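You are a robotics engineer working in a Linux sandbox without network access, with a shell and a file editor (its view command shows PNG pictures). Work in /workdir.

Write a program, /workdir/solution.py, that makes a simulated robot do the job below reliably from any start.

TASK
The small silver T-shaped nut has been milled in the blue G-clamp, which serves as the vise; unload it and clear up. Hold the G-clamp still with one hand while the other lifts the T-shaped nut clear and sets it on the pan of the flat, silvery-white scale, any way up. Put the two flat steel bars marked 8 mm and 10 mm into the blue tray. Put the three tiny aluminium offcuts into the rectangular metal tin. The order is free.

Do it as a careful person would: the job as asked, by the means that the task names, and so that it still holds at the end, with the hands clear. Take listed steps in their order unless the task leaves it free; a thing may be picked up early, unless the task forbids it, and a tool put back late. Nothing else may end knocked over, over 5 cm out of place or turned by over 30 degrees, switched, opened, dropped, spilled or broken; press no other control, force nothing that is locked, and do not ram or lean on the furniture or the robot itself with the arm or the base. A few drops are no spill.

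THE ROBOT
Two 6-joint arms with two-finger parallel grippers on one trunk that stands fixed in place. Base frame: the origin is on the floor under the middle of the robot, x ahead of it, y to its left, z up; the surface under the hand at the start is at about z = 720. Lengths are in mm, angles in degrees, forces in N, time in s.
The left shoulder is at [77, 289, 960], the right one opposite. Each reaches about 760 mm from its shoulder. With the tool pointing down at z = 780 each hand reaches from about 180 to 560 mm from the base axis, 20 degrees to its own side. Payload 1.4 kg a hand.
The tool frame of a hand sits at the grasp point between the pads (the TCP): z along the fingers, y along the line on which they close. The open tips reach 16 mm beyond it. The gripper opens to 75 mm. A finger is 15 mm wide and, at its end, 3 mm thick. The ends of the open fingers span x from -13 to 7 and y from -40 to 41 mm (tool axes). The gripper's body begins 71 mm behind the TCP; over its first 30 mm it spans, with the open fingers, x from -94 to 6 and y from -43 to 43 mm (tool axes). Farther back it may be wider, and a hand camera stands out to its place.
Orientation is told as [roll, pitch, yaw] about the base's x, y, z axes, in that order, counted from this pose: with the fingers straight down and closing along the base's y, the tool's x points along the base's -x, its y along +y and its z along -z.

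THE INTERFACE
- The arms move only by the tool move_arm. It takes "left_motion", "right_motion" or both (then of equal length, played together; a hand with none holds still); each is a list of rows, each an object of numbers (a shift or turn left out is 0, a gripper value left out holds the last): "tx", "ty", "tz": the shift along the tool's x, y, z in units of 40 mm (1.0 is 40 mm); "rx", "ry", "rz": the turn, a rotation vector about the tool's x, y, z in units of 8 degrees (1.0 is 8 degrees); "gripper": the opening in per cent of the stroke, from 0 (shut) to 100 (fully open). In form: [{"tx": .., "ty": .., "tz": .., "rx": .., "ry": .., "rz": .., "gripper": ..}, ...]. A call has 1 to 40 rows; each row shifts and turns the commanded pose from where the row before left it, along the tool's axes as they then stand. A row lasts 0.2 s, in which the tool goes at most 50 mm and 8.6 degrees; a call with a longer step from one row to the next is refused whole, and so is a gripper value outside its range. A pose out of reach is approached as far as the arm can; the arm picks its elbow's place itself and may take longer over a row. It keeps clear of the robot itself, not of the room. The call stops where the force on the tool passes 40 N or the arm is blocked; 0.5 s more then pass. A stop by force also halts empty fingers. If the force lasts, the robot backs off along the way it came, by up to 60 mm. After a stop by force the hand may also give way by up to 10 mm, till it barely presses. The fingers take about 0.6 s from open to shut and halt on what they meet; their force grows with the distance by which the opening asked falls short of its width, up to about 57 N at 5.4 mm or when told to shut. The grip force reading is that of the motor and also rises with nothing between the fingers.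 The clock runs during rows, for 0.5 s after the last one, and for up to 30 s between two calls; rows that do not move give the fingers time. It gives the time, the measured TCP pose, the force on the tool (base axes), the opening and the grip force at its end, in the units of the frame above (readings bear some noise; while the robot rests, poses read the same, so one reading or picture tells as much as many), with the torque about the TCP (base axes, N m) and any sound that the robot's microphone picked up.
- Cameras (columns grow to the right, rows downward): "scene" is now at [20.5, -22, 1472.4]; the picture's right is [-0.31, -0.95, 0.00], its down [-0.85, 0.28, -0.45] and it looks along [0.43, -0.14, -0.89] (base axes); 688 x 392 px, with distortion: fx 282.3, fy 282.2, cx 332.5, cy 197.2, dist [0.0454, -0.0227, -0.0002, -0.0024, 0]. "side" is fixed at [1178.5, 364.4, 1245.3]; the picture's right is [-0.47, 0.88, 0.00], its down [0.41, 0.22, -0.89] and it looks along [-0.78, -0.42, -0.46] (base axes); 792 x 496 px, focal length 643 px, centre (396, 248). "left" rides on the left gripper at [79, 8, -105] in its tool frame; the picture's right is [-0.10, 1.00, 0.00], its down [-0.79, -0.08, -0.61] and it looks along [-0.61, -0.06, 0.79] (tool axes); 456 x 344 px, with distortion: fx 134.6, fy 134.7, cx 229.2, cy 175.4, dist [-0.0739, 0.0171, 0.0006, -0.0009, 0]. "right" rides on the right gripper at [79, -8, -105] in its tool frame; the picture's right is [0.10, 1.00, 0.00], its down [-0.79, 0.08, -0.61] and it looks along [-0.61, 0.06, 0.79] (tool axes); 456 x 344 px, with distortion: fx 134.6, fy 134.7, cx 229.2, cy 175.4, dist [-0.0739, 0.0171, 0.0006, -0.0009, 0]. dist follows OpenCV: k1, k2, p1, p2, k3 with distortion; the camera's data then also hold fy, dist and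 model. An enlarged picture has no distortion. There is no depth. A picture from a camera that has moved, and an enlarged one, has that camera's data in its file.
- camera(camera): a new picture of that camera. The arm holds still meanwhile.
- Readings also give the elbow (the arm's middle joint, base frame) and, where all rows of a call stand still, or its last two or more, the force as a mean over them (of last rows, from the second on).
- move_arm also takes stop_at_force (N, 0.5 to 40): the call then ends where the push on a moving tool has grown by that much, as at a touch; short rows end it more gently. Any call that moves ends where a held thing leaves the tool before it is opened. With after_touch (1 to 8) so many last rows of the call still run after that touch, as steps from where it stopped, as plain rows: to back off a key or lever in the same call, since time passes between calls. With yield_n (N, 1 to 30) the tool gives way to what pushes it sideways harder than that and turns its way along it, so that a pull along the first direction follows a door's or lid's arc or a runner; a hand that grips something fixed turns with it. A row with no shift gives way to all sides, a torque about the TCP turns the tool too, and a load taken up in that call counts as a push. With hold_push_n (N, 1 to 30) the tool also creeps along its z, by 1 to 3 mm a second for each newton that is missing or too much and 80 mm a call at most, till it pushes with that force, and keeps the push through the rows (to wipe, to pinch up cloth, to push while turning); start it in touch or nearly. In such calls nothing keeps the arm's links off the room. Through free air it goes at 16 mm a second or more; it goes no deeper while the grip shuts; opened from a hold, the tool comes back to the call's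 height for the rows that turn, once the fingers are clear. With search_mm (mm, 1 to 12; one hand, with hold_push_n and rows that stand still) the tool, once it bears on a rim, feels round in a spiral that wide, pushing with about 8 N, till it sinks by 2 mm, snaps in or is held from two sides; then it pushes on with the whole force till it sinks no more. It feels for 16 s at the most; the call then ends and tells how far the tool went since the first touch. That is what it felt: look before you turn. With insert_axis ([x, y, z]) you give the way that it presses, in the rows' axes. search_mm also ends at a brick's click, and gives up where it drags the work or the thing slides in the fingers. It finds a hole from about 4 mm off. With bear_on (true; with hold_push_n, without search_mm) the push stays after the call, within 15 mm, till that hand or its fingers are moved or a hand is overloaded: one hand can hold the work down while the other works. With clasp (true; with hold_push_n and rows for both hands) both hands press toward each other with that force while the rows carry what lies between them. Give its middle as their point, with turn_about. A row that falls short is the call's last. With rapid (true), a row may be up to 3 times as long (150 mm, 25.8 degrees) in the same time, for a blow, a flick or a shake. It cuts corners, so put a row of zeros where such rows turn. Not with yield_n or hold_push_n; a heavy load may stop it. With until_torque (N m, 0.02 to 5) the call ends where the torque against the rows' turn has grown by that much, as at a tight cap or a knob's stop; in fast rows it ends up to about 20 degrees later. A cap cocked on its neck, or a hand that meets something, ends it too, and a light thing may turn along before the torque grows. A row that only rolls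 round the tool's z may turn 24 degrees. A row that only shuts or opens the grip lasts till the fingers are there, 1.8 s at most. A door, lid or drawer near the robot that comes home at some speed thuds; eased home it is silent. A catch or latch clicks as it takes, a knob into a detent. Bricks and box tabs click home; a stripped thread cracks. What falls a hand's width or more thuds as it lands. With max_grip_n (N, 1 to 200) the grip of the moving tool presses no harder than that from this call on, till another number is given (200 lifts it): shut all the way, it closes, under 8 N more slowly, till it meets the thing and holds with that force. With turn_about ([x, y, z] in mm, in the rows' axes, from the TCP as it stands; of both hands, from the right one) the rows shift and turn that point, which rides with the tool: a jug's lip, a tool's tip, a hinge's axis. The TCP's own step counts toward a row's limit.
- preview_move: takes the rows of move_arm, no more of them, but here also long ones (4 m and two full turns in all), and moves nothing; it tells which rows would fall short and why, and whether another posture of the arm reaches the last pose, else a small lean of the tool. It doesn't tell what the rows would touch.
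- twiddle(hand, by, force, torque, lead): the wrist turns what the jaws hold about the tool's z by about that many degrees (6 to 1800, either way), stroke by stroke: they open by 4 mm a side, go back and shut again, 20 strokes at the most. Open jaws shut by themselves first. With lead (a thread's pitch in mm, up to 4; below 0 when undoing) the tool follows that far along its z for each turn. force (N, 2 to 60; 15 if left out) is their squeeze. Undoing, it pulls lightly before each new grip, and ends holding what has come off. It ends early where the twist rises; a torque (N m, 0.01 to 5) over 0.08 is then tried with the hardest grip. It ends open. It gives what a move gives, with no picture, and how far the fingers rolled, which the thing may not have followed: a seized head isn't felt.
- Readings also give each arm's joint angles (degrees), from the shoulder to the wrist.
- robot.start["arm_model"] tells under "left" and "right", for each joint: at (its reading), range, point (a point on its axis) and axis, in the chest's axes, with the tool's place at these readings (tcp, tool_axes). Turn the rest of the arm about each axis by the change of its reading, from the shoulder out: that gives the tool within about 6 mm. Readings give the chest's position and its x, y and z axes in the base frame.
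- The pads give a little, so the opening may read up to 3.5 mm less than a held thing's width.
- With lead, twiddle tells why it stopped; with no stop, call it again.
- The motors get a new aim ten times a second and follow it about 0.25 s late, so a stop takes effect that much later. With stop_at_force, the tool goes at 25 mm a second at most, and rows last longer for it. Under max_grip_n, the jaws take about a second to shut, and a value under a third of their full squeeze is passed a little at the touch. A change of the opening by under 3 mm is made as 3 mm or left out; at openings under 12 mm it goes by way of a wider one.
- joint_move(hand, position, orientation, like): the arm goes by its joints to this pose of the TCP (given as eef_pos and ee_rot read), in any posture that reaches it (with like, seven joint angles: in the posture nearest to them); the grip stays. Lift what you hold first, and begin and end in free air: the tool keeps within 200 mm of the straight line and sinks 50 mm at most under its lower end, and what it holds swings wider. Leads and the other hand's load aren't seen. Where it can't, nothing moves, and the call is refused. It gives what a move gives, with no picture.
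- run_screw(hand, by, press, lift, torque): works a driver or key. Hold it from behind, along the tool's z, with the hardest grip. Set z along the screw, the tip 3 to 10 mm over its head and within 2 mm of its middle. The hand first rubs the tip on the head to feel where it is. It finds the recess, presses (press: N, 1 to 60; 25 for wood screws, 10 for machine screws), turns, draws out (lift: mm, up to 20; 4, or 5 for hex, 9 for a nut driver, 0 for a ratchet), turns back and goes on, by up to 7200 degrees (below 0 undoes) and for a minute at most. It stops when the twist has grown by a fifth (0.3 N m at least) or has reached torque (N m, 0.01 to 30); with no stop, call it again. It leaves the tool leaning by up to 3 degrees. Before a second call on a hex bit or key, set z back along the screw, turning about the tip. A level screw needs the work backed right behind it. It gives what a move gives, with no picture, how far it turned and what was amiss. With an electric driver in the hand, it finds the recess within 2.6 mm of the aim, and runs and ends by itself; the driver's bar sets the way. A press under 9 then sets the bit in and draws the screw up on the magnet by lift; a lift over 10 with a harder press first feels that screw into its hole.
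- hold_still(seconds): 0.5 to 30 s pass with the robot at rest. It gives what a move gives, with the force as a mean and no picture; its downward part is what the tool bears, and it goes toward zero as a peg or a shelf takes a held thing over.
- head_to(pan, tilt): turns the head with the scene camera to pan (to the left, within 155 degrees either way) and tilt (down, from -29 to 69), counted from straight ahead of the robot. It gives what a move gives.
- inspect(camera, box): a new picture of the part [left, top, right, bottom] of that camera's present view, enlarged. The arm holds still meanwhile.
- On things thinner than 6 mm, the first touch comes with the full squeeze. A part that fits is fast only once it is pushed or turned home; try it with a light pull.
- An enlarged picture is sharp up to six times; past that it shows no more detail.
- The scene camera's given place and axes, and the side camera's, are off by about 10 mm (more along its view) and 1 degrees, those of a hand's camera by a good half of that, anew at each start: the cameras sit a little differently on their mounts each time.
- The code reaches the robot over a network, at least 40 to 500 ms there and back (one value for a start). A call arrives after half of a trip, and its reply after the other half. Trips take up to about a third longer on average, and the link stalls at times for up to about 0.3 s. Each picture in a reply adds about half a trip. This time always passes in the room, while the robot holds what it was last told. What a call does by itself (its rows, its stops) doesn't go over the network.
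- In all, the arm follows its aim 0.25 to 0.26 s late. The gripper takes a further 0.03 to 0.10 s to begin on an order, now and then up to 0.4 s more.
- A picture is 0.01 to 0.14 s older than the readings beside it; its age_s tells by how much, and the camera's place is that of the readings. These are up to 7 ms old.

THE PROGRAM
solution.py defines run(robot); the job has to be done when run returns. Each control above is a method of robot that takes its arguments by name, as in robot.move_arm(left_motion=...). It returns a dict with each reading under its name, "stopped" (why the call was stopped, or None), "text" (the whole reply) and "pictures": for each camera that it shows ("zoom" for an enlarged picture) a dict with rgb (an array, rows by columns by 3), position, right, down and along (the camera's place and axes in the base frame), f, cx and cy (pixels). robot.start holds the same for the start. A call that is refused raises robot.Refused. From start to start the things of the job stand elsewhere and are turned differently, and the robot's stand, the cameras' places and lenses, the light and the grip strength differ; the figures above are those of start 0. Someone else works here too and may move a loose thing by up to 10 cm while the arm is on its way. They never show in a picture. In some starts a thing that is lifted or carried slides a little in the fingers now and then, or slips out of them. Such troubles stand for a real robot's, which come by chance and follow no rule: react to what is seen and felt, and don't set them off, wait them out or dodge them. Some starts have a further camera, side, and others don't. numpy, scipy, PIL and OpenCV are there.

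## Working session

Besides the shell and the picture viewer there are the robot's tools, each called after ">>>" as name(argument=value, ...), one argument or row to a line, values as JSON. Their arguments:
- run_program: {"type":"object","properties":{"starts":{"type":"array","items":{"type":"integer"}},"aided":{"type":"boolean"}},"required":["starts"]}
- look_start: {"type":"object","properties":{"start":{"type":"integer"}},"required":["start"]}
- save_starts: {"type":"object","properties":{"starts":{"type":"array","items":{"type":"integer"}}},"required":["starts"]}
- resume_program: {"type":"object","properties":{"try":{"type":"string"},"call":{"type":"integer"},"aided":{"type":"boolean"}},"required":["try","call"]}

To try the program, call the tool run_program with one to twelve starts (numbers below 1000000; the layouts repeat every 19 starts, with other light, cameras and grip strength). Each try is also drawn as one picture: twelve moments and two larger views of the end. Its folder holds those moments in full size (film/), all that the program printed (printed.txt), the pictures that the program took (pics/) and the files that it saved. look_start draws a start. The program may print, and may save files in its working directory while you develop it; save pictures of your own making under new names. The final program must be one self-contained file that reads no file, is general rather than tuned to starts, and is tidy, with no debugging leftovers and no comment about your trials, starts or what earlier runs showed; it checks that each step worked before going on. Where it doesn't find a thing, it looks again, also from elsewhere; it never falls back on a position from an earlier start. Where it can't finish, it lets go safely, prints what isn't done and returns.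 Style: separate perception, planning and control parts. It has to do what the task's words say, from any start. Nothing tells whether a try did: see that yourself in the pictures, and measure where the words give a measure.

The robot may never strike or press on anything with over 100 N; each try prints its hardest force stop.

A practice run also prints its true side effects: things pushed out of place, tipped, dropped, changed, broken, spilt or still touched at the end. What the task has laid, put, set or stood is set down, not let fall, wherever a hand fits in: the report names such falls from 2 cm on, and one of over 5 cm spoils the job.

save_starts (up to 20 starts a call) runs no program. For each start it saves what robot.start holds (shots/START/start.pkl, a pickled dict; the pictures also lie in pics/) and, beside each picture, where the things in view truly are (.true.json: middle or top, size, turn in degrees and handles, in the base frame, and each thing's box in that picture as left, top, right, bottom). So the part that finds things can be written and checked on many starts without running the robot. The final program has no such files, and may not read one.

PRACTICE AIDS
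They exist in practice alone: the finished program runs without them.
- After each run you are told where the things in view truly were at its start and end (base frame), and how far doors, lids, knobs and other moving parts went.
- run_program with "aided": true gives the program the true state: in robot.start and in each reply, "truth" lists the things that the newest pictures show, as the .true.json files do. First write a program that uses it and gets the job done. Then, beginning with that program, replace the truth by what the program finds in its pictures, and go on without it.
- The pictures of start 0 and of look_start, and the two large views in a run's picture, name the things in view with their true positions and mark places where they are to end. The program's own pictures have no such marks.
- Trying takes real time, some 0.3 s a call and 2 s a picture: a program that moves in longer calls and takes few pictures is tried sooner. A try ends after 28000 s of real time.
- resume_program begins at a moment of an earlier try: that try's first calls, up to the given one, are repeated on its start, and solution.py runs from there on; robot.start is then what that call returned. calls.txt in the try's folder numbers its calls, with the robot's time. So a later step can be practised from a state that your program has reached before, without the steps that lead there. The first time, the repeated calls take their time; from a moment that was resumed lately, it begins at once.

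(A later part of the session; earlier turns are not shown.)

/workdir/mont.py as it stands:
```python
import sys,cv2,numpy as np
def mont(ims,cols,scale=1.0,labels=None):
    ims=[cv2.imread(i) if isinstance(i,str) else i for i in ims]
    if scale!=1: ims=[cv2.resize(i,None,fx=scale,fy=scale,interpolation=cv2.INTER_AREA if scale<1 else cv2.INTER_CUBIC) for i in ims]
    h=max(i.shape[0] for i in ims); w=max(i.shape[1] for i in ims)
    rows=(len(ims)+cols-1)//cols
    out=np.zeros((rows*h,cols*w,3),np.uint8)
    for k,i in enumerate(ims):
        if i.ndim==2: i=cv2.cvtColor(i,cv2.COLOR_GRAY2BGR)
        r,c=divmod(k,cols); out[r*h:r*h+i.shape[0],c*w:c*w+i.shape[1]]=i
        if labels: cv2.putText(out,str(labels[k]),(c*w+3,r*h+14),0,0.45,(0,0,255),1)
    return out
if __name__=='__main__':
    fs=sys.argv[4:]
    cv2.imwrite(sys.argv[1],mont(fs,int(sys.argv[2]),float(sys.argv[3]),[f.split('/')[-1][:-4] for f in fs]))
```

```bash
cd /workdir && cat src/d_world.py
```

```text
class ArmModel:
    """Where a hand and its camera truly are, given the pose that the motors read."""

    WANDER = np.array([1.1, 1.1, 1.1, 0.004, 0.004, 0.003])

    def __init__(self, belief, kinematics, mount):
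        self.belief, self.kinematics, self.mount = belief, kinematics, mount
        self.offsets = belief.add(0, radians([0.5, 0.6, 0.5, 3.3, 1.4, 3.1]))
        self.sag = belief.add(0, radians([0.5, 0.5, 1.0, 0.5]))
        self.stand = belief.add(0, [13, 2, 4, 0.01, 0.01, 0.001])
        self.lens = belief.add(0, [3, 3, 8, 0.007, 0.007, 0.007])
        self.wander = belief.add(0, self.WANDER)
        self.slots = np.concatenate([self.offsets, self.sag, self.stand, self.lens, self.wander])
        self.last_seen = pose()

    def tool(self, reading, mean=None):
        mean = self.belief.mean if mean is None else mean
        joints = self.kinematics.solve(reading)[0]
        _, shoulder, elbow, wrist, yaw, _ = np.moveaxis(joints, -1, 0)
        pitch = shoulder + elbow + wrist
        load = vectors(np.sin(shoulder), np.sin(shoulder + elbow), np.sin(pitch), np.tanh(3 * yaw))
        bent = joints + mean[self.offsets]
        bent[..., 1:5] += load * mean[self.sag]
        root, wander = pose(self.kinematics.root), mean[self.wander]
        plain, true = self.kinematics.forward(np.stack([joints, bent]))
        true = root @ twist(mean[self.stand]) @ inverse(root) @ true @ inverse(plain) @ reading
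        return pose(true[..., :3, 3] + wander[:3], rot(wander[3:]) @ true[..., :3, :3])

    def reading(self, tool, rounds=3):
        """What the motors must read for the hand to be at a pose."""
        reading = tool
        for _ in range(rounds):
            reading = tool @ inverse(self.tool(reading)) @ reading
        return reading

    def eye(self, mean=None):
        """The camera's pose in the tool frame."""
        return self.mount @ twist((self.belief.mean if mean is None else mean)[self.lens])

    def camera(self, mean, view):
        return self.tool(view.given @ inverse(self.mount), mean) @ self.eye(mean)

    def arrive(self, view):
        """Take note that the arm has moved on since its last picture."""
        distance, angle = apart(self.last_seen, view.given)
        self.belief.fade(self.wander, 0.9 * np.exp(-distance / 200 - angle), self.WANDER)
        self.last_seen = view.given


def cast(view, camera, pixels, height):
    """Where the rays through pixels meet a level plane."""
    rays = view.rays(pixels) @ camera[:3, :3].T
    return (camera[:3, 3] + rays * ((height - camera[2, 3]) / np.minimum(rays[:, 2:], -1e-3)))[:, :2]


def edge_nearness(sights, height, origin, cell, shape):
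    """On a grid in a level plane: how near an edge of each direction is, and last how near any are."""
    points, tangents = [], []
    for view, camera in sights:
        free = view.blocked[tuple(np.round(view.points[:, ::-1]).astype(int).T)] == 0
        here, ahead = (cast(view, camera, (view.points + k * view.tangents)[free], height) for k in (0, 1))
        points.append((here - origin) / cell)
        tangents.append(unit(ahead - here))
    near = np.exp(-0.5 * np.square(distance_maps(np.concatenate(points), np.concatenate(tangents), shape) / 1.4))
    busy = near.mean(0, keepdims=True)
    return np.round(100 * np.concatenate([near - busy, busy])).astype(np.int16)


def match_outline(shape, sights, level, region, allowed):
    """Yield the places (x, y, yaw) in a region at which a part's outline meets the edges seen, best first."""
    outline, cell = shape.outline, np.clip(shape.radius / 25, 1.0, 2.5)
    spots = vectors(*np.meshgrid(*[np.arange(low, high, cell) for low, high in region.T]))
    (rows, columns), rim = spots.shape[:2], int(shape.radius / cell) + 2
    near = edge_nearness(sights, level + outline.point[:, 2].mean(), region[0] - rim * cell, cell,
                         (rows + 2 * rim, columns + 2 * rim))

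    def mean_at(points, layers):
        total = np.zeros((rows, columns), np.int16)
        for (u, v), layer in zip(np.round(points[:, :2] / cell).astype(int) + rim, layers):
            total += near[layer, v:v + rows, u:u + columns]
        return total / np.float32(100 * max(len(points), 1))

    lengthwise = np.abs(outline.tangent[:, 0]) > 0.7
    best, best_yaw = np.zeros((2, rows, columns), np.float32)
    for yaw in np.arange(0, shape.period, 1.6 * cell / shape.radius):
        turn = about(Z, yaw).T
        along, across = (mean_at(outline.point[part] @ turn, direction_bin(outline.tangent[part] @ turn))
                         for part in (lengthwise, ~lengthwise))
        score = (along + across + np.minimum(along, across)) / 3
        if len(shape.lettering):
            score += 0.3 * mean_at(shape.lettering @ turn, itertools.repeat(BINS))
        best_yaw[score > best] = yaw
        np.maximum(best, score, out=best)
    good = best > 0.2
    best[good] *= allowed(spots[good])
    while best.max() > 0.2:
        v, u = np.unravel_index(best.argmax(), best.shape)
        yield np.append(spots[v, u], best_yaw[v, u])
        cv2.circle(best, (int(u), int(v)), int(0.45 * shape.size[1] / cell), 0, -1)


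def blueness(sights, points):
    """How much bluer than red the pictures are at these points, from -1 to 1."""
    colours = [np.zeros((0, 3))]
    for view, camera in sights:
        local = apply(inverse(camera), points)
        colours.append(sample(view.rgb, view.pixels(local))[view.shows(local)])
    red, _, blue = np.concatenate(colours).T
    return np.median((blue - red) / (blue + red + 1)) if len(red) else 0.0


class World:
    """What is known of the bench: the parts on it and the errors of the cameras and arms."""

    REGION = np.array([[130.0, -780.0], [860.0, 780.0]])
    CONVINCING = 0.56

    def __init__(self, arms):
        self.belief = Belief()
        self.head = self.belief.add(0, [5, 5, 18, 0.013, 0.013, 0.013])
        self.models = {hand: ArmModel(self.belief, arm.kinematics, arm.mount) for hand, arm in arms.items()}
        self.lasting = len(self.belief.mean)
        self.things = []
        self.clutter = None

    def locate(self, mean, view):
        if view.camera == "scene":
            return view.given @ twist(mean[self.head])
        return self.models[view.camera].camera(mean, view)

    def sights(self, views):
        return [(view, self.locate(self.belief.mean, view)) for view in views]

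    def frame(self, thing):
        return thing.frame(self.belief.mean)

    def size(self, thing):
        return self.belief.mean[thing.slot[3:]]

    def all(self, shape):
        return [thing for thing in self.things if thing.shape is shape]

    def new_thing(self, shape, place, level, spread=(2.5, 2.5, 0.05)):
        return Thing(shape, self.belief.add(np.append(place, shape.size), np.append(spread, shape.slack)), level)

    def showing(self, views, thing):
        points = thing.points(self.belief.mean, thing.shape.outline.point)
        return [view for view, camera in self.sights(views) if view.shows(apply(inverse(camera), points)).any()]

    def gap(self, thing, other, mean):
        """The distance between the footprints of two parts."""
        return min(b.outside(mean, a.points(mean, a.shape.outline.point)).min()
                   for a, b in ((thing, other), (other, thing)))

    def fit(self, views, things):
        camera = views[0].camera
        slots = self.head if camera == "scene" else self.models[camera].slots
        occluders = self.things + [thing for thing in things if thing not in self.things]
        return self.belief.fit(views, things, occluders, self.locate, slots)

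    def calibrate_mount(self, view):
        """Find a hand's camera relative to its open fingertips."""
        model, size = self.models[view.camera], len(self.belief.mean)
        tips = self.new_thing(FINGERTIPS, np.zeros(3), 0, np.zeros(3))
        fit = self.belief.fit([view], [tips], [], lambda mean, _: model.eye(mean), model.lens)
        if fit.support[tips] > 0.75:
            self.belief.adopt(fit)
        self.belief.truncate(size)
        return fit.support[tips] > 0.75

    def likeness(self, views, thing, mean):
        """How well the pictures bear a part out: its edges are there, both ways, and no others cross it."""
        shape = thing.shape
        near = [other for other in self.things if other is not thing and self.gap(thing, other, mean) < 40]
        found, shown, stray, ink, length = np.zeros(3), np.zeros(3), 0, 0, 1
        for view in views:
            trace = Trace(view, [thing] + near, self.things + [thing], mean, self.locate)
            own = trace.owner == 0
            if not own.any():
                continue
            found += np.bincount(trace.axis[own], trace.measure(mean, 0)[2][own], 3)
            shown += np.bincount(trace.axis[own], trace.share[own], 3)
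            length += (trace.share * trace.blur)[own].sum() / shape.blur * shape.spacing
            top = thing.level + mean[thing.slot[5]]
            depth = thing.outside(mean, cast(view, self.locate(mean, view), view.points[trace.unexplained(mean)], top))
            stray += np.count_nonzero((depth < 6) & (depth > -shape.blank))
            ink += np.count_nonzero(depth < -shape.blank) * (len(shape.lettering) > 0)
        weakest = (found[:2] / np.maximum(shown[:2], 6)).min()
        tidiness = -stray / length * (1 if shape.blank else 0.3)
        return (found.sum() / max(shown.sum(), 1) + weakest) / 2 + tidiness + min(ink / length / 2, 0.15)

    def colour_fits(self, views, thing):
        """The tray is blue and the tin is not."""
        if thing.shape not in (TRAY, TIN):
            return True
        inside = thing.points(self.belief.mean, thing.shape.outline.point * [0.8, 0.8, 1])
        return (blueness(self.sights(views), inside) > 0.15) == (thing.shape is TRAY)

    def free_spots(self, shape, level, spots):
        """Where the middle of such a part could be, given the other parts at its level."""
        free, points = np.ones(len(spots), bool), np.insert(spots, 2, level + 4, 1)
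        for other in self.things:
            if other.shape is CLAMP:
                free &= other.distance(self.belief.mean, points, 50) > 0.3 * min(shape.size[1], 20)
            elif abs(other.level - level) < 1:
                free &= other.outside(self.belief.mean, spots) > 0.35 * shape.size[1]
        return free

    def try_thing(self, views, shape, place, level, spread=(2.5, 2.5, 0.05)):
        """The likeness of a part supposed at a place, and the belief that would result."""
        size = len(self.belief.mean)
        thing = self.new_thing(shape, place, level, spread)
        views, trial = self.showing(views, thing), Trial(-1.0, thing, None)
        if views and self.colour_fits(views, thing):
            fit = self.fit(views, [thing])
            trial = Trial(self.likeness(views, thing, fit.mean), thing, fit)
        self.belief.truncate(size)
        return trial

    def accept(self, trial):
        self.belief.adopt(trial.fit)
        self.things.append(trial.thing)
        return trial.thing

    def find(self, views, shape, wanted, level=BENCH, region=REGION):
        """Look for parts of one kind, and add the most convincing ones to the world."""
        def free(spots):
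            return self.free_spots(shape, level, spots)

        places = list(itertools.islice(match_outline(shape, self.sights(views), level, region, free), 3 + 2 * wanted))
        scores = [self.try_thing(views, shape, place, level).likeness for place in places]
        found = []
        for index in np.argsort(scores)[::-1]:
            if len(found) < wanted and scores[index] > self.CONVINCING - 0.2 and free(places[index][None, :2])[0]:
                trial = self.try_thing(views, shape, places[index], level)
                if trial.likeness > self.CONVINCING:
                    found.append(self.accept(trial))
        return found

    def map_clutter(self, views):
        """Note where strong edges that belong to no known part suggest other things on the bench."""
        spots = []
        for view, camera in self.sights(views):
            pixels = view.points[view.strengths > 0.45]
            foreign = np.ones(len(pixels), bool)
            for thing, share in itertools.product(self.things, (-0.6, 0, 0.5, 1)):
                height = thing.level + share * thing.shape.size[2]
                foreign &= thing.outside(self.belief.mean, cast(view, camera, pixels, height)) > 5
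            spots.append(cast(view, camera, pixels[foreign], BENCH + 8))
        spots = np.concatenate(spots)
        self.clutter = cKDTree(spots[cKDTree(spots).query(spots, [8])[0][:, 0] < 6])

    def observe(self, views):
        """Correct the belief with a hand's pictures, and tell how well each part in them was borne out."""
        self.models[views[0].camera].arrive(views[0])
        things = [thing for thing in self.things if self.showing(views, thing)]
        fit = self.fit(views, things)
        doubted = [thing for thing in things if fit.support[thing] < 0.4]
        if doubted:
            rest = self.fit(views, [thing for thing in things if thing not in doubted])
            fit = Fit(rest.mean, rest.covariance, fit.support | rest.support, fit.extent | rest.extent)
        if sum(fit.extent[thing] for thing in things if fit.support[thing] > 0.55) > 25:
            self.belief.adopt(fit)
        return fit

    def in_sight(self, thing, eye):
        """The share of a part's top outline that no other part hides from a point."""
        points = thing.points(self.belief.mean, thing.shape.outline.point)
        return 1 - Trace.hidden(points, eye, [other for other in self.things if other is not thing],
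                                self.belief.mean).mean()

    def forget(self):
        self.things = []
        self.belief.truncate(self.lasting)


Trial = namedtuple("Trial", "likeness thing fit")
```

```bash
cd /workdir && cat src/e_plan.py src/f_control.py
```

```text
# ======================================================================================
# Planning
# ======================================================================================

# A pose of a hand relative to a part, with the opening to come in with and the width to expect.
Grasp = namedtuple("Grasp", "cost hand thing local opening width lean roll")
# A pose of a hand relative to a holder at which a carried part stands on the holder's floor.
Drop = namedtuple("Drop", "cost holder local")

BARRED = 100.0
TRAVEL_HEIGHT = 72.0


def shortfall(value, wanted, scale):
    return np.square(np.maximum(wanted - value, 0) / scale)


def clearance_cost(clearance, wanted=10.0, least=1.0):
    return shortfall(clearance, wanted, 3) + BARRED * (clearance < least)


def carry_points(frames, points):
    """Each set of points taken through its own frame."""
    return points @ frames[:, :3, :3].swapaxes(1, 2) + frames[:, None, :3, 3]


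def lowest(tool, opening):
    """The height of the hand's lowest point."""
    balls = apply(tool, Gripper.BALLS[:, :3])[..., 2] - Gripper.BALLS[:, 3]
    return np.minimum(apply(tool, Gripper.fingers(opening))[..., 2].min(-1), balls.min(-1))


def pinch_pose(axes, spot, tip_height, band, opening):
    """Tool poses whose lower tip is at tip_height and whose pads meet a band of heights over a spot."""
    tips = carry_points(pose(axes=axes), Gripper.fingers(opening))[..., 2].min(1)
    pads = apply(pose(axes=axes), Gripper.PAD)
    heights = pads[..., 2] + (tip_height - tips)[:, None]
    touching = (heights > band[0]) & (heights < np.maximum(band[1], heights.min(1, keepdims=True) + 3))
    middle = (pads * touching[..., None]).sum(1) / np.maximum(touching.sum(1), 1)[:, None]
    return pose(np.column_stack([spot - middle[:, :2], tip_height - tips]), axes)


class Planner:
    """Chooses poses for the hands by random search on smooth costs."""

    def __init__(self, world):
        self.world = world
        self.random = np.random.default_rng(1)

    def minimise(self, cost, bounds, count=900):
        low, high = np.array(bounds, float).T
        trials = self.random.uniform(low, high, (count, len(low)))
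        for scale in np.geomspace(0.1, 0.012, 6):
            costs = cost(trials)
            best = trials[np.argsort(costs)[:14]]
            jitter = self.random.normal(0, scale * (high - low), (12 * len(best), len(low)))
            trials = np.concatenate([best, np.clip(np.repeat(best, 12, 0) + jitter, low, high)])
        return best[:1], costs.min()

    @staticmethod
    def with_dear_part(costs, dear, keep=200):
        """Add a slow cost for the best candidates only, and rule out the others."""
        chosen = np.argsort(costs)[:keep]
        total = costs + 10 * BARRED
        total[chosen] = costs[chosen] + dear(chosen)
        return total

    def bearing(self, hand, point):
        offset = point[:2] - self.world.models[hand].kinematics.root[:2]
        return np.arctan2(offset[1], offset[0])

    def reach_cost(self, hand, tools):
        model = self.world.models[hand]
        margin = degrees(model.kinematics.margin(model.reading(tools, 2)))
        return shortfall(np.maximum(margin, 0), 10, 6) + (margin < 0) * (BARRED - margin)

    def distance(self, points, skip=(), within=30.0):
        """The distance of points from the nearest known part."""
        result, low = np.full(points.shape[:-1], within), points[..., 2] < BENCH + 52 + within
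        for thing in self.world.things:
            if thing not in skip and low.any():
                result[low] = np.minimum(result[low], thing.distance(self.world.belief.mean, points[low], within))
        return result

    def obstacle_cost(self, tools, fingers, floor, skip):
        """The cost of coming near parts and clutter with the hand, and near the floor with its body."""
        points, balls = carry_points(tools, fingers), apply(tools, Gripper.BALLS[:, :3])
        body = np.minimum(self.distance(balls, within=50.0), balls[..., 2] - floor) - Gripper.BALLS[:, 3]
        clutter, low = np.full(points.shape[:-1], 8.0), points[..., 2] < BENCH + 18
        clutter[low] = np.minimum(self.world.clutter.query(points[low][:, :2], distance_upper_bound=8)[0], 8)
        return (clearance_cost(self.distance(points, skip, 12.0).min(1)) + clearance_cost(body.min(1), 14, 3)
                + shortfall(clutter.min(1), 8, 3))

    def grasp(self, hand, thing, leans=(0, 54)):
        """The best way for a hand to take a small part by two opposite sides."""
        frame, (length, width, height) = self.world.frame(thing), self.world.size(thing)
        yaw, bearing = np.arctan2(frame[1, 0], frame[0, 0]), self.bearing(hand, frame[:3, 3])
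        long = length > Gripper.STROKE - 20

        def poses(trials):
            heading, lean, roll, slide, spare = trials.T
            turn = heading - yaw
            skew = wrap(2 * turn) / 2 if long else wrap(4 * turn) / 4
            across = np.where(long | (np.abs(np.cos(turn)) > np.sqrt(0.5)), width, length)
            span = np.minimum(length * np.abs(np.sin(turn)) + width * np.abs(np.cos(turn)),
                              (across + 24 * np.abs(np.sin(skew))) / np.maximum(np.cos(skew), 0.1))
            opening = np.minimum(span + 2 * spare, Gripper.STROKE)
            spot = frame[:2, 3] + slide[:, None] * vectors(np.cos(heading - skew), np.sin(heading - skew))
            band = (thing.level, thing.level + min(height, 12))
            return pinch_pose(attitude(heading, lean, roll), spot, thing.level + 1, band, opening), opening, skew, across

        def cost(trials):
            _, lean, roll, slide, spare = trials.T
            tools, opening, skew, _ = poses(trials)
            costs = (np.square(degrees(skew) / (9 if long else 14)) + BARRED * (np.abs(skew) > radians(40 if long else 45))
                     + np.square(degrees(roll) / (3.5 if long else 5)) + np.square((degrees(lean) - 18) / 25)
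                     + np.square(slide / (0.1 * length)) + shortfall(spare, 12, 4) + self.reach_cost(hand, tools))
            return self.with_dear_part(costs, lambda chosen: self.obstacle_cost(
                tools[chosen], Gripper.fingers(opening[chosen]), thing.level, [thing]))

        best, total = self.minimise(cost, [(bearing - 2.3, bearing + 2.3), radians(leans), radians([-12, 12]),
                                           (-0.3 * length, 0.3 * length), (4, 12)])
        tool, opening, _, across = (values[0] for values in poses(best))
        return Grasp(total, hand, thing, inverse(frame) @ tool, opening, across, best[0, 1], best[0, 2])

    def load(self, grasp):
        """Points on a grasped part, in the tool frame."""
        length, width, height = self.world.size(grasp.thing)
        grid = cuboid(np.linspace(-length, length, int(length / 8) + 1) / 2, np.linspace(-width, width, 4) / 2, (0, height))
        return apply(inverse(grasp.local), grid)

    def drop(self, grasp, holder, floor, spots, leeway):
        """The best pose at which to set a grasped part down near one of a holder's spots."""
        frame, load = self.world.frame(holder), self.load(grasp)
        bearing, level = self.bearing(grasp.hand, frame[:3, 3]), holder.level + floor
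        points = np.concatenate([load, Gripper.fingers(grasp.width + 2 * RELEASE_SPARE)])
        skip = [grasp.thing] + [holder] * (holder.shape is SCALE)
        tilt_scale = 6 if grasp.thing.shape is BAR else 14

        def poses(trials):
            spot = spots[np.minimum(trials[:, 0].astype(int), len(spots) - 1)] + trials[:, 1:3]
            turned = pose(axes=attitude(*trials[:, 3:].T))
            middle = apply(frame, np.insert(spot, 2, 0, 1)) - apply(turned, load.mean(0))
            middle[:, 2] = level + 1 - apply(turned, points)[..., 2].min(1)
            return pose(middle) @ turned

        def cost(trials):
            tools = poses(trials)
            tilt = degrees(np.hypot(trials[:, 4] - grasp.lean, trials[:, 5] - grasp.roll))
            costs = (np.square(trials[:, 1:3] / leeway).sum(1) + np.square(tilt / tilt_scale)
                     + 0.3 * np.square(trials[:, 3] - bearing) + self.reach_cost(grasp.hand, tools))
            return self.with_dear_part(costs, lambda chosen: self.obstacle_cost(tools[chosen], points, level, skip), 300)

        best, total = self.minimise(cost, [(0, len(spots)), *[(-side, side) for side in leeway],
                                           (bearing - 1.9, bearing + 1.9), radians([0, 54]), radians([-12, 12])], 1500)
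        return Drop(total, holder, inverse(frame) @ poses(best)[0])

    def arm_balls(self, hand, tools, opening):
        """Balls (centres and radii) that cover the hand and the forearm at each pose."""
        kinematics = self.world.models[hand].kinematics
        links = kinematics.links(kinematics.solve(tools)[0])
        fingers = Gripper.fingers(opening)[1::5]
        parts = [(apply(tools, fingers), 4), (apply(tools, Gripper.BALLS[:, :3]), Gripper.BALLS[:, 3]),
                 (apply(links[4], np.outer([-30, -65], X)), 32), (apply(links[3], np.outer([0, 35], Z)), 42),
                 (apply(links[2], vectors(-60, 0, np.arange(0, 240, 45))), 36)]
        radii = [np.broadcast_to(radius, centres.shape[-2]) for centres, radius in parts]
        return np.concatenate([centres for centres, _ in parts], -2), np.concatenate(radii)

    def arm_gap(self, hand, tools, opening, other_tools, other_opening):
        """For each pose of one hand, the least distance between the arms over all poses of the other."""
        centres, radii = self.arm_balls(hand, tools, opening)
        others, other_radii = self.arm_balls(other_hand(hand), other_tools, other_opening)
        gaps = [cKDTree(others[:, other_radii == radius].reshape(-1, 3)).query(centres)[0] - radius
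                for radius in np.unique(other_radii)]
        return (np.min(gaps, 0) - radii).min(-1)

    def hold(self, clamp, grasp, onward):
        """The best way for the other hand to grip the clamp's frame or screw while a grasp is made."""
        hand, frame = other_hand(grasp.hand), self.world.frame(clamp)
        bearing = self.bearing(hand, frame[:3, 3])
        working = raised(self.world.frame(grasp.thing) @ grasp.local, np.array([0, 35, 70, 105]))

        def poses(trials):
            index = np.minimum(trials[:, 0].astype(int), len(HOLDS) - 1)
            start, end = (apply(frame, HOLDS[index, k:k + 3]) for k in (0, 3))
            middle, width = start + (trials[:, :1] - index[:, None]) * (end - start), HOLDS[index, 6]
            heading = np.arctan2(*(end - start).T[1::-1]) + trials[:, 1]
            heading += np.pi * (np.cos(heading - bearing - trials[:, 5]) < 0)
            opening = width + 2 * trials[:, 4]
            band = middle[:, 2:] - 2, middle[:, 2:] + 2
            return pinch_pose(attitude(heading, *trials[:, 2:4].T), middle[:, :2], middle[:, 2] - 10, band, opening), opening, width

        def cost(trials):
            tools, opening, width = poses(trials)
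            costs = (np.square(degrees(trials[:, 1]) / 4) + np.square(degrees(trials[:, 3]) / 7) + 0.5 * (width < 15)
                     + np.square((degrees(trials[:, 2]) - 18) / 30) + shortfall(trials[:, 4], 10, 4)
                     + self.reach_cost(hand, tools))

            def dear(chosen):
                fingers = Gripper.fingers(opening[chosen])
                inside = self.distance(carry_points(tools[chosen], fingers), within=12.0).min(1)
                gap, later = (self.arm_gap(hand, tools[chosen], 45, poses_of_other, grasp.opening)
                              for poses_of_other in (working, onward))
                return (self.obstacle_cost(tools[chosen], fingers, BENCH, [clamp]) + clearance_cost(inside, 8)
                        + shortfall(gap, 45, 9) + BARRED * (gap < 12) + np.minimum(shortfall(later, 35, 8), 6))
            return self.with_dear_part(costs, dear, 500)

        best, total = self.minimise(cost, [(0, len(HOLDS)), radians([-8, 8]), radians([0, 52]), radians([-15, 15]),
                                           (6, 10), (-0.6, 0.6)], 1200)
        tool, opening, width = (values[0] for values in poses(best))
        return Grasp(total, hand, clamp, inverse(frame) @ tool, opening, width, best[0, 2], best[0, 3])

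    def viewpoint(self, hand, point, turn=0.0, lean=0.3, distance=220.0, steepness=1.0):
        """A pose from which the hand's camera looks down on a point, past the fingers."""
        eye, bearing = self.world.models[hand].eye(), self.bearing(hand, point)

        def poses(trials):
            tools = pose(point + trials[:, :3], attitude(trials[:, 3], trials[:, 4]))
            return raised(tools, np.maximum(BENCH + TRAVEL_HEIGHT + 10 - lowest(tools, Gripper.STROKE), 0))

        def cost(trials):
            tools = poses(trials)
            sight = point - apply(tools, eye[:3, 3])
            aside = np.arccos(np.clip((unit(sight) * (tools[:, :3, :3] @ unit(Z - 0.3 * X))).sum(1), -1, 1))
            return (np.square(aside / 0.3) + np.square(steepness * np.arccos(-unit(sight)[:, 2]) / 0.5)
                    + np.square((np.linalg.norm(sight, axis=1) - distance) / 50) + 3 * self.reach_cost(hand, tools)
                    + np.square((trials[:, 3] - bearing - turn) / 0.25) + np.square((trials[:, 4] - lean) / 0.25))

        best, _ = self.minimise(cost, [(-300, 300), (-300, 300), (80, 230), (bearing - 1.2, bearing + 1.2), (0, 0.8)])
        return poses(best)[0]

    def route(self, hand, start, goal, opening):
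        """Waypoints that rise from one pose, cross above everything by turning the joints, and sink to another."""
        model = self.world.models[hand]
        ends = np.array([start, goal])
        high = raised(ends, np.maximum(BENCH + TRAVEL_HEIGHT - lowest(ends, opening), 0))
        joints = model.kinematics.solve(model.reading(high))[0]
        share = np.linspace(0, 1, 3 + int(np.abs(joints[1] - joints[0]).max() / radians(6)))[1:-1]
        across = model.tool(model.kinematics.forward(joints[0] + np.outer(share, joints[1] - joints[0])))
        bottom = lowest(high, opening)
        across = raised(across, bottom[0] + share * (bottom[1] - bottom[0]) - lowest(across, opening))
        return np.concatenate([high[:1], across, high[1:], ends[1:]])

    def standoff(self, grasp):
        """The least height above a grasp from which the hand's camera sees the part well."""
        tool, eye = self.world.frame(grasp.thing) @ grasp.local, self.world.models[grasp.hand].eye()
        heights = TRAVEL_HEIGHT + np.array([0, 30, 60, 90])
        shares = [self.world.in_sight(grasp.thing, apply(raised(tool, height), eye[:3, 3])) for height in heights]
        return heights[np.argmax(np.minimum(shares, 0.9))]


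def other_hand(hand):
    return HANDS[1 - HANDS.index(hand)]


def holdable_lines():
    """Stretches of the clamp that two fingers can grip: both ends and the width."""
    line = clamp_centre_line()
    screw = [[start, *SCREW_AXIS, end, *SCREW_AXIS, 11.6] for start, end in ((-76, -62), (-15, 0))]
    return np.array([[*a, *b, 21.5] for a, b in zip(line, line[1:])] + screw)


HOLDS = holdable_lines()
RELEASE_SPARE = 7.0


# ======================================================================================
# Control
# ======================================================================================

class Trouble(Exception):
    """A step did not go as planned."""


def read_pose(reply, hand):
    axes = Rotation.from_euler("xyz", reply[hand + "_ee_rot"], degrees=True).as_matrix() @ DOWN
    return pose(reply[hand + "_eef_pos"], axes)


class Arm:
    """Drives one arm. Poses here are those that the motors read."""

    FRICTION = radians([0.15, 0.75, 0.4, 0.3, 0.15, 0.25])
    ROW_TURN = radians(7)
    ROWS_PER_CALL = 40

    def __init__(self, robot, hand, reply):
        self.robot, self.hand = robot, hand
        self.kinematics = Kinematics(reply["chest position"], hand)
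        self.read(reply)
        self.restart(self.reading)
        self.wide = View(robot.camera(camera=hand)["pictures"][hand], hand)
        self.mount = inverse(self.reading) @ self.wide.given
        self.parking = self.kinematics.forward(radians([90 * self.kinematics.side, 5, 95, 80, 0, 0]))

    def read(self, reply):
        self.reading, self.opening = read_pose(reply, self.hand), reply[self.hand + "_opening"]

    def restart(self, command):
        self.command, self.aim = command, self.joints(command)
        self.lead, self.trim = np.zeros((2, 6))

    def joints(self, reading):
        return np.clip(self.kinematics.solve(reading)[0], self.kinematics.LOW - 0.04, self.kinematics.HIGH + 0.04)

    def send(self, rows, **options):
        for first in range(0, len(rows), self.ROWS_PER_CALL):
            motion = {self.hand + "_motion": rows[first:first + self.ROWS_PER_CALL]}
            reply = self.robot.move_arm(**motion, **options)
            self.read(reply)
            if reply["stopped"]:
                self.restart(self.reading)
                raise Trouble(f"the {self.hand} arm {reply['stopped']}")

    def rows_to(self, command, stride):
        """The rows that take the commanded pose straight to another."""
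        distance, angle = apart(self.command, command)
        count = max(1, int(np.ceil(max(distance / stride, angle / self.ROW_TURN))))
        path = blend(self.command, command, np.linspace(0, 1, count + 1))
        self.command = command
        numbers = [(*step[:3, 3] / 40, *degrees(rotvec(step[:3, :3])) / 8) for step in inverse(path[:-1]) @ path[1:]]
        return [dict(zip(("tx", "ty", "tz", "rx", "ry", "rz"), map(float, row))) for row in numbers]

    def follow(self, waypoints, stride=30.0, opening=None):
        """Run through waypoints, starting and ending gently and leading each joint by its friction."""
        path = [self.kinematics.forward(self.aim), *waypoints]
        lengths = [max(distance, stride * angle / self.ROW_TURN, 1e-3) for distance, angle in map(apart, path, path[1:])]
        marks, rows = np.cumsum([0] + lengths), []
        ease = np.minimum(np.arange(1, 3 + int(marks[-1] / stride)) * 0.45, 1)
        ease = np.minimum(ease, ease[::-1])
        for mark in np.cumsum(ease) / ease.sum() * marks[-1]:
            index = min(np.searchsorted(marks, mark), len(lengths)) - 1
            aim = self.joints(blend(path[index], path[index + 1], (mark - marks[index]) / lengths[index]))
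            self.lead = np.clip(self.lead + 2 * (aim - self.aim), -self.FRICTION, self.FRICTION)
            self.trim *= np.exp(-np.abs(aim - self.aim).max() / 0.5)
            self.aim = aim
            rows += self.rows_to(self.kinematics.forward(aim + self.lead + self.trim), 45.0)
        if opening is not None:
            rows[min(len(rows) - 1, 3)]["gripper"] = float(100 * opening / Gripper.STROKE)
        self.send(rows)
        if apart(self.reading, path[-1])[0] > 30:
            self.restart(self.reading)
            raise Trouble(f"the {self.hand} arm did not get where it was sent")

    def learn_lag(self):
        """Add to later commands most of what the joints now lack."""
        self.trim += 0.8 * np.clip(self.aim - self.joints(self.reading), -0.03, 0.03)

    def grip(self, opening):
        self.send([{"gripper": float(100 * min(opening / Gripper.STROKE, 1))}])

    def settle_parked(self):
        """Give the robot the parking pose outright, so that the commanded pose is known again."""
        turns = Rotation.from_matrix(self.parking[:3, :3] @ DOWN).as_euler("xyz", degrees=True)
        self.read(self.robot.joint_move(hand=self.hand, position=self.parking[:3, 3].tolist(), orientation=turns.tolist()))
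        self.restart(self.parking)

    def picture(self, point, zoom):
        """An enlarged picture round a point that is given in the camera's frame."""
        box = self.wide.box(self.wide.pixels(point), zoom)
        return View(self.robot.inspect(camera=self.hand, box=box)["pictures"]["zoom"], self.hand)


class Head:
    """Covers the bench with enlarged pictures from the scene camera."""

    FOCAL = 1250.0

    def __init__(self, robot):
        self.robot = robot

    def pictures(self, pan, roots):
        self.robot.head_to(pan=pan, tilt=58)
        wide = View(self.robot.camera(camera="scene")["pictures"]["scene"], "scene")
        grid = cuboid(*[np.arange(low, high + 1, 20) for low, high in World.REGION.T], [BENCH + 15])
        grid = grid[np.min([np.linalg.norm((grid - root)[:, :2], axis=1) for root in roots], 0) < 800]
        pixels = np.clip(wide.pixels(apply(inverse(wide.given), grid)), 0, wide.size)
        zoom = self.FOCAL / wide.focal[0]
        width, height = wide.size / zoom
        boxes = []
        for row in self.centres(pixels[:, 1], height):
            band = pixels[np.abs(pixels[:, 1] - row) < height / 3, 0]
            boxes += [wide.box(np.array([column, row]), zoom) for column in self.centres(band, width)]
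        return [View(self.robot.inspect(camera="scene", box=box)["pictures"]["zoom"], "scene") for box in boxes]

    @staticmethod
    def centres(values, size):
        """The middles of overlapping tiles that cover a range."""
        low, high = values.min() + size / 2, values.max() - size / 2
        return np.linspace(low, high, 1 + int(np.ceil(max(high - low, 0) / (0.9 * size))))
```

```bash
cd /workdir && cat src/g_job.py dev/lib.py dev/t19.py
```

```text
# ======================================================================================
# The job
# ======================================================================================

class Hand:
    """An arm together with its error model: it moves to true poses and looks at the world."""

    def __init__(self, arm, world, planner):
        self.arm, self.world, self.planner = arm, world, planner
        self.name, self.model = arm.hand, world.models[arm.hand]
        self.load = None

    def tool(self):
        return self.model.tool(self.arm.reading)

    def aimed(self):
        return self.model.tool(self.arm.kinematics.forward(self.arm.aim))

    def travel(self, goal, opening=None):
        route = self.planner.route(self.name, self.aimed(), goal, Gripper.STROKE if opening is None else opening)
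        self.arm.follow(self.model.reading(route), opening=opening)

    def park(self):
        if apart(self.arm.reading, self.arm.parking)[0] > 30:
            self.travel(self.model.tool(self.arm.parking))

    def step(self, goal, stride=12.0):
        self.arm.follow([self.model.reading(goal)], stride)

    def descend(self, goal, heights):
        """Sink towards a pose in steps, correcting at each for how the arm trailed in the last."""
        for height in heights:
            self.step(raised(goal, height))
            if height > 0:
                self.arm.learn_lag()

    def look(self, point, zooms, others=()):
        """Take pictures round a point, with the robot's own parts masked out."""
        camera = self.tool() @ self.model.eye()
        views = [self.arm.picture(apply(inverse(camera), point), zoom) for zoom in zooms]
        hulls = [apply(inverse(camera), hull) for hand in (self, *others) for hull in hand.hulls()]
        for view in views:
            view.block(hulls)
        return views

    def hulls(self):
        pieces = Gripper.hulls(self.arm.opening)
        if self.load is not None:
            pieces.append(self.load.mean(0) + 1.25 * (self.load - self.load.mean(0)))
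        return [apply(self.tool(), piece) for piece in pieces]


class Job:
    ROUNDS = 10

    def __init__(self, robot):
        reply = robot.hold_still(seconds=0.5)
        arms = {name: Arm(robot, name, reply) for name in HANDS}
        self.robot, self.head, self.world = robot, Head(robot), World(arms)
        self.planner = Planner(self.world)
        self.hands = {name: Hand(arm, self.world, self.planner) for name, arm in arms.items()}
        self.stowed = {goal.part: [] for goal in GOALS}
        self.calibrated = set()

    def run(self):
        for hand in self.hands.values():
            self.find_fingertips(hand)
        for _ in range(self.ROUNDS):
            try:
                self.survey()
                if not self.work():
                    break
            except Trouble as trouble:
                print("Trouble:", trouble)
                self.recover()
        for hand in self.hands.values():
            hand.park()

    def find_fingertips(self, hand):
        if hand.arm.opening < Gripper.STROKE - 1:
            hand.arm.grip(Gripper.STROKE)
        return self.world.calibrate_mount(hand.arm.picture(apply(inverse(hand.arm.mount), 10 * Z), 3.0))

    def recover(self):
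        for hand in self.hands.values():
            hand.arm.grip(max(hand.arm.opening + 14, 30))
            hand.load = None
        for hand in self.hands.values():
            hand.park()
            hand.arm.settle_parked()

    def survey(self):
        for hand in self.hands.values():
            hand.park()
        world = self.world
        views = self.head.pictures(0, [hand.arm.kinematics.root for hand in self.hands.values()])
        world.forget()
        for shape in (SCALE, TRAY, CLAMP, TIN):
            world.find(views, shape, 1)
        for goal in GOALS[::-1]:
            wanted = goal.count - len(self.stowed[goal.part])
            if wanted:
                world.find(views, goal.part, wanted)
            for holder in world.all(goal.holder):
                for local in self.stowed[goal.part]:
                    frame = world.frame(holder) @ local
                    world.things.append(world.new_thing(goal.part, place_of(frame), BENCH + goal.floor))
        world.map_clutter(views)

    def loose(self, shape):
        return [thing for thing in self.world.all(shape) if thing.level == BENCH]

    def work(self):
        busy = False
        for goal in GOALS:
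            for thing in self.loose(goal.part):
                self.calibrate()
                self.put_away(thing, goal)
                busy = True
        return busy

    def calibrate(self):
        for hand in self.hands.values():
            if hand.name in self.calibrated:
                continue
            self.hands[other_hand(hand.name)].park()
            root = hand.arm.kinematics.root
            large = sorted((self.world.frame(thing)[:3, 3] for thing in self.world.things if thing.shape.radius > 50),
                           key=lambda point: np.linalg.norm(point - root))
            clamp = self.world.frame(self.world.all(CLAMP)[0])[:3, 3]
            side = hand.arm.kinematics.side
            for point, turn, lean in (((large[0] + large[1]) / 2, 0, 0.1), (large[0], -0.9 * side, 0.3), (clamp, 0.5 * side, 0.7)):
                hand.travel(self.planner.viewpoint(hand.name, point, turn, lean, 280, 0.3))
                self.world.observe(hand.look(point, [1.6, 2.6]))
            self.calibrated.add(hand.name)

    def plan(self, thing, goal, holder):
        options = []
        for name in HANDS:
            for leans in ((0, 54),):
                grasp = self.planner.grasp(name, thing, leans)
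                if grasp.cost < BARRED:
                    drop = self.planner.drop(grasp, holder, goal.floor, goal.spots, goal.leeway)
                    options.append((grasp.cost + drop.cost, grasp, drop))
        options = [option for option in options if option[0] < BARRED]
        if not options:
            raise Trouble(f"no way to take the {thing.shape.name} to the {holder.shape.name}")
        return sorted(options, key=lambda option: option[0])

    def plan_hold(self, options, clamp):
        plans = []
        for cost, grasp, drop in options:
            hold = self.planner.hold(clamp, grasp, self.onward(grasp, drop))
            plans.append((cost + hold.cost, grasp, drop, hold))
        cost, grasp, drop, hold = min(plans, key=lambda plan: plan[0])
        if cost > BARRED:
            raise Trouble("no way to hold the clamp")
        return grasp, drop, hold

    def onward(self, grasp, drop):
        start, end = self.world.frame(grasp.thing) @ grasp.local, self.world.frame(drop.holder) @ drop.local
        return self.planner.route(grasp.hand, start, end, grasp.opening)

    def put_away(self, thing, goal):
        holder = self.world.all(goal.holder)[0]
        options = self.plan(thing, goal, holder)
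        (_, grasp, drop), hold = options[0], None
        if thing.shape is NUT:
            grasp, drop, hold = self.plan_hold(options, self.world.all(CLAMP)[0])
        hand, helper = self.hands[grasp.hand], self.hands[other_hand(grasp.hand)]
        if hold:
            hand.park()
            self.take(helper, hold)
            self.world.belief.loosen(hold.thing.slot[:3], [1.5, 1.5, 0.015])
            clear = self.planner.arm_gap(helper.name, helper.tool()[None], hold.opening, self.onward(grasp, drop), grasp.opening)[0]
        else:
            helper.park()
        self.take(hand, grasp, [helper] if hold else [])
        hand.load = self.planner.load(grasp)
        self.world.things.remove(thing)
        hand.step(raised(hand.aimed(), TRAVEL_HEIGHT), 15)
        if hold and clear < 20:
            self.let_go(helper, hold.opening)
            helper.park()
            hold = None
        self.set_down(hand, grasp, drop, goal, [helper] if hold else [])
        if hold:
            self.let_go(helper, hold.opening)

    def let_go(self, hand, opening):
        hand.arm.grip(opening)
        hand.load = None
        hand.step(raised(hand.aimed(), TRAVEL_HEIGHT), 15)

    def confirm(self, hand, thing, point, zooms, others):
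        fit = self.world.observe(hand.look(point, zooms, others))
        if fit.extent.get(thing, 0) > 10 and fit.support[thing] < 0.4:
            raise Trouble(f"the {thing.shape.name} is not where it was")

    def take(self, hand, grasp, others=()):
        def goal():
            return self.world.frame(grasp.thing) @ grasp.local

        point = apply(goal(), 12 * Z)
        hand.travel(raised(goal(), self.planner.standoff(grasp)), grasp.opening)
        self.confirm(hand, grasp.thing, point, [1.7, 3.4], others)
        hand.descend(goal(), [max(grasp.thing.shape.size[2], 27 * (grasp.thing.shape is NUT)) + 16])
        self.confirm(hand, grasp.thing, point, [2.2], others)
        hand.descend(goal(), [16, 7, 0])
        hand.arm.grip(0)
        if not grasp.width - 6 < hand.arm.opening < grasp.opening - 5:
            raise Trouble(f"the {hand.name} hand missed the {grasp.thing.shape.name}")

    def set_down(self, hand, grasp, drop, goal, others):
        def tool():
            return self.world.frame(drop.holder) @ drop.local

        point = apply(tool(), hand.load.mean(0))
        hand.travel(raised(tool(), TRAVEL_HEIGHT))
        self.confirm(hand, drop.holder, point, [1.5], others)
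        hand.descend(tool(), [45, 18, 7, 0])
        frame = hand.tool() @ inverse(grasp.local)
        self.let_go(hand, hand.arm.opening + 2 * RELEASE_SPARE + 2)
        hand.travel(self.planner.viewpoint(hand.name, point, 0, 0.2, 200, 2.0), Gripper.STROKE) if not others else None
        views = hand.look(point, [1.7, 3.4], others)
        self.world.observe(views)
        trial = self.world.try_thing(views, goal.part, place_of(frame), BENCH + goal.floor, (4, 4, 0.2))
        print("placed", goal.part.name, round(trial.likeness, 2))
        if trial.likeness > 0.4:
            frame = self.world.frame(self.world.accept(trial))
        else:
            self.world.things.append(self.world.new_thing(goal.part, place_of(frame), BENCH + goal.floor))
        self.stowed[goal.part].append(inverse(self.world.frame(drop.holder)) @ frame)


def place_of(frame):
    return np.array([frame[0, 3], frame[1, 3], np.arctan2(frame[1, 0], frame[0, 0])])


def run(robot):
    Job(robot).run()
import sys,glob,pickle,time,os
sys.path.insert(0,'/workdir')
from mont import mont
_src=''.join(open(f).read() for f in sorted(glob.glob('/workdir/src/*.py')))
open('/workdir/dev/_all.py','w').write(_src)
exec(compile(_src,'/workdir/dev/_all.py','exec'))
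np.set_printoptions(precision=2,suppress=True,linewidth=190)
def load(run): return pickle.load(open(f'/workdir/runs/{run}/log.pkl','rb'))
def edgeim(v):
    im=v.rgb[...,::-1].copy();p=np.round(v.points).astype(int);im[p[:,1],p[:,0]]=(0,0,255);return im
SH={'g clamp':CLAMP,'t-slot nut':NUT,'steel parallel':BAR,'hardware tray':TRAY,'offcut tin':TIN,'aluminium offcut':OFFCUT,'parts scale':SCALE}
def truth_state(t):
    s=SH[t['name']];yaw=radians(t['yaw']);size=list(t['size'])
    if s is NUT or (s is OFFCUT and size[0]<size[1]): yaw+=np.pi/2;size[:2]=size[1::-1]
    return s,np.r_[t['centre'][:2],yaw,size]
def all_truth(start):
    import json
    th={}
    for f in glob.glob(f'/workdir/shots/{start%19}/pics/*.true.json'):
        for t in json.load(open(f))['things']:
            if t['name']=='parts scale pan':
                a=radians(t['yaw']);t=dict(name='parts scale',centre=list(np.round(np.array(t['top'])+18*np.array([np.sin(a),-np.cos(a),0]))[:2])+[729.],size=[170,220,18],yaw=t['yaw'])
            if t['name'] in SH: th[(t['name'],tuple(t['centre']))]=t
    if not any(k[0]=='parts scale' for k in th):
        c=[t for t in th.values() if t['name']=='g clamp'][0];a=radians(c['yaw']);th[1]=dict(name='parts scale',centre=list(np.array(c['centre'])+about(Z,a)@[-40,-350,0]),size=[170,220,18],yaw=c['yaw'])
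    return list(th.values())
def overlay(v,things,mean,locate,s=1,occ=None):
    im=cv2.resize(v.rgb[...,::-1],None,fx=s,fy=s,interpolation=cv2.INTER_CUBIC)
    tr=Trace(v,things,things if occ is None else occ,mean,locate)
    if len(tr.owner):
        _,_,f=tr.measure(mean,0)
        for u,k in zip(tr.pixels(mean),f): cv2.circle(im,tuple(np.round(((u+.5)*s-.5)*8).astype(int)),6,(0,255,0) if k>0 else (0,0,255),-1,cv2.LINE_AA,3)
    return im
class Rec:
    def __init__(s,robot):
        s.r=robot;s.start=robot.start;s.Refused=robot.Refused;s.log=[('start',{},robot.start)]
    def __getattr__(s,n):
        def f(**k):
            r=getattr(s.r,n)(**k);s.log.append((n,k,r));return r
        return f
    def save(s): pickle.dump(s.log,open('log.pkl','wb'))
def rpy(T): return [float(a) for a in Rotation.from_matrix(T[:3,:3]@DOWN).as_euler('xyz',degrees=True)]

class Stub:
    def __init__(s,st,h):
        s.kinematics=Kinematics(st['chest position'],h);s.mount=inverse(read_pose(st,h))@View(st['pictures'][h],h).given
def stub_world(st): return World({h:Stub(st,h) for h in HANDS})

def true_world(n):
    st=pickle.load(open(f'/workdir/shots/{n%19}/start.pkl','rb'));W=stub_world(st)
    for t in all_truth(n):
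        s,m=truth_state(t);W.things.append(Thing(s,W.belief.add(m,np.full(6,.1))))
    W.clutter=cKDTree(np.array([[0,0.]]));return W
from lib import *
def desc(W,g):
    T=W.frame(g.thing)@g.local;K=W.models[g.hand].kinematics;y=g.local[:3,1];sk=degrees(wrap(4*np.arctan2(y[1],y[0]))/4)
    return '%s c%.1f l%d r%d s%d m%d'%(g.hand[0],g.cost,degrees(g.lean),degrees(g.roll),sk,degrees(K.margin(T)))
for n in map(int,sys.argv[1:]):
    W=true_world(n);P=Planner(W);J=Job.__new__(Job);J.world=W;J.planner=P;out=[];t0=time.time()
    for goal in GOALS:
        for t in J.loose(goal.part):
            try:
                H=W.all(goal.holder)[0];o=J.plan(t,goal,H);_,g,d=o[0];x=''
                if goal.part is NUT:
                    g,d,h=J.plan_hold(o,W.all(CLAMP)[0]);T=(W.frame(h.thing)@h.local)[None]
                    x=' HOLD '+desc(W,h)+' at %s gap %d %d'%(h.local[:2,3].round(),P.arm_gap(h.hand,T,45,raised(W.frame(t)@g.local,np.array([0,35,70])),g.opening)[0],P.arm_gap(h.hand,T,45,J.onward(g,d),g.opening)[0])
                out.append(t.shape.name[0].upper()+' '+desc(W,g)+' d%.1f'%d.cost+x)
                f=W.frame(H)@d.local@inverse(g.local);W.things.remove(t);W.things.append(W.new_thing(goal.part,place_of(f),BENCH+goal.floor))
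            except Trouble as e: out.append('!! %s %s'%(e,W.frame(t)[:2,3]))
    print(n,'%.0fs'%(time.time()-t0),' | '.join(out))
```

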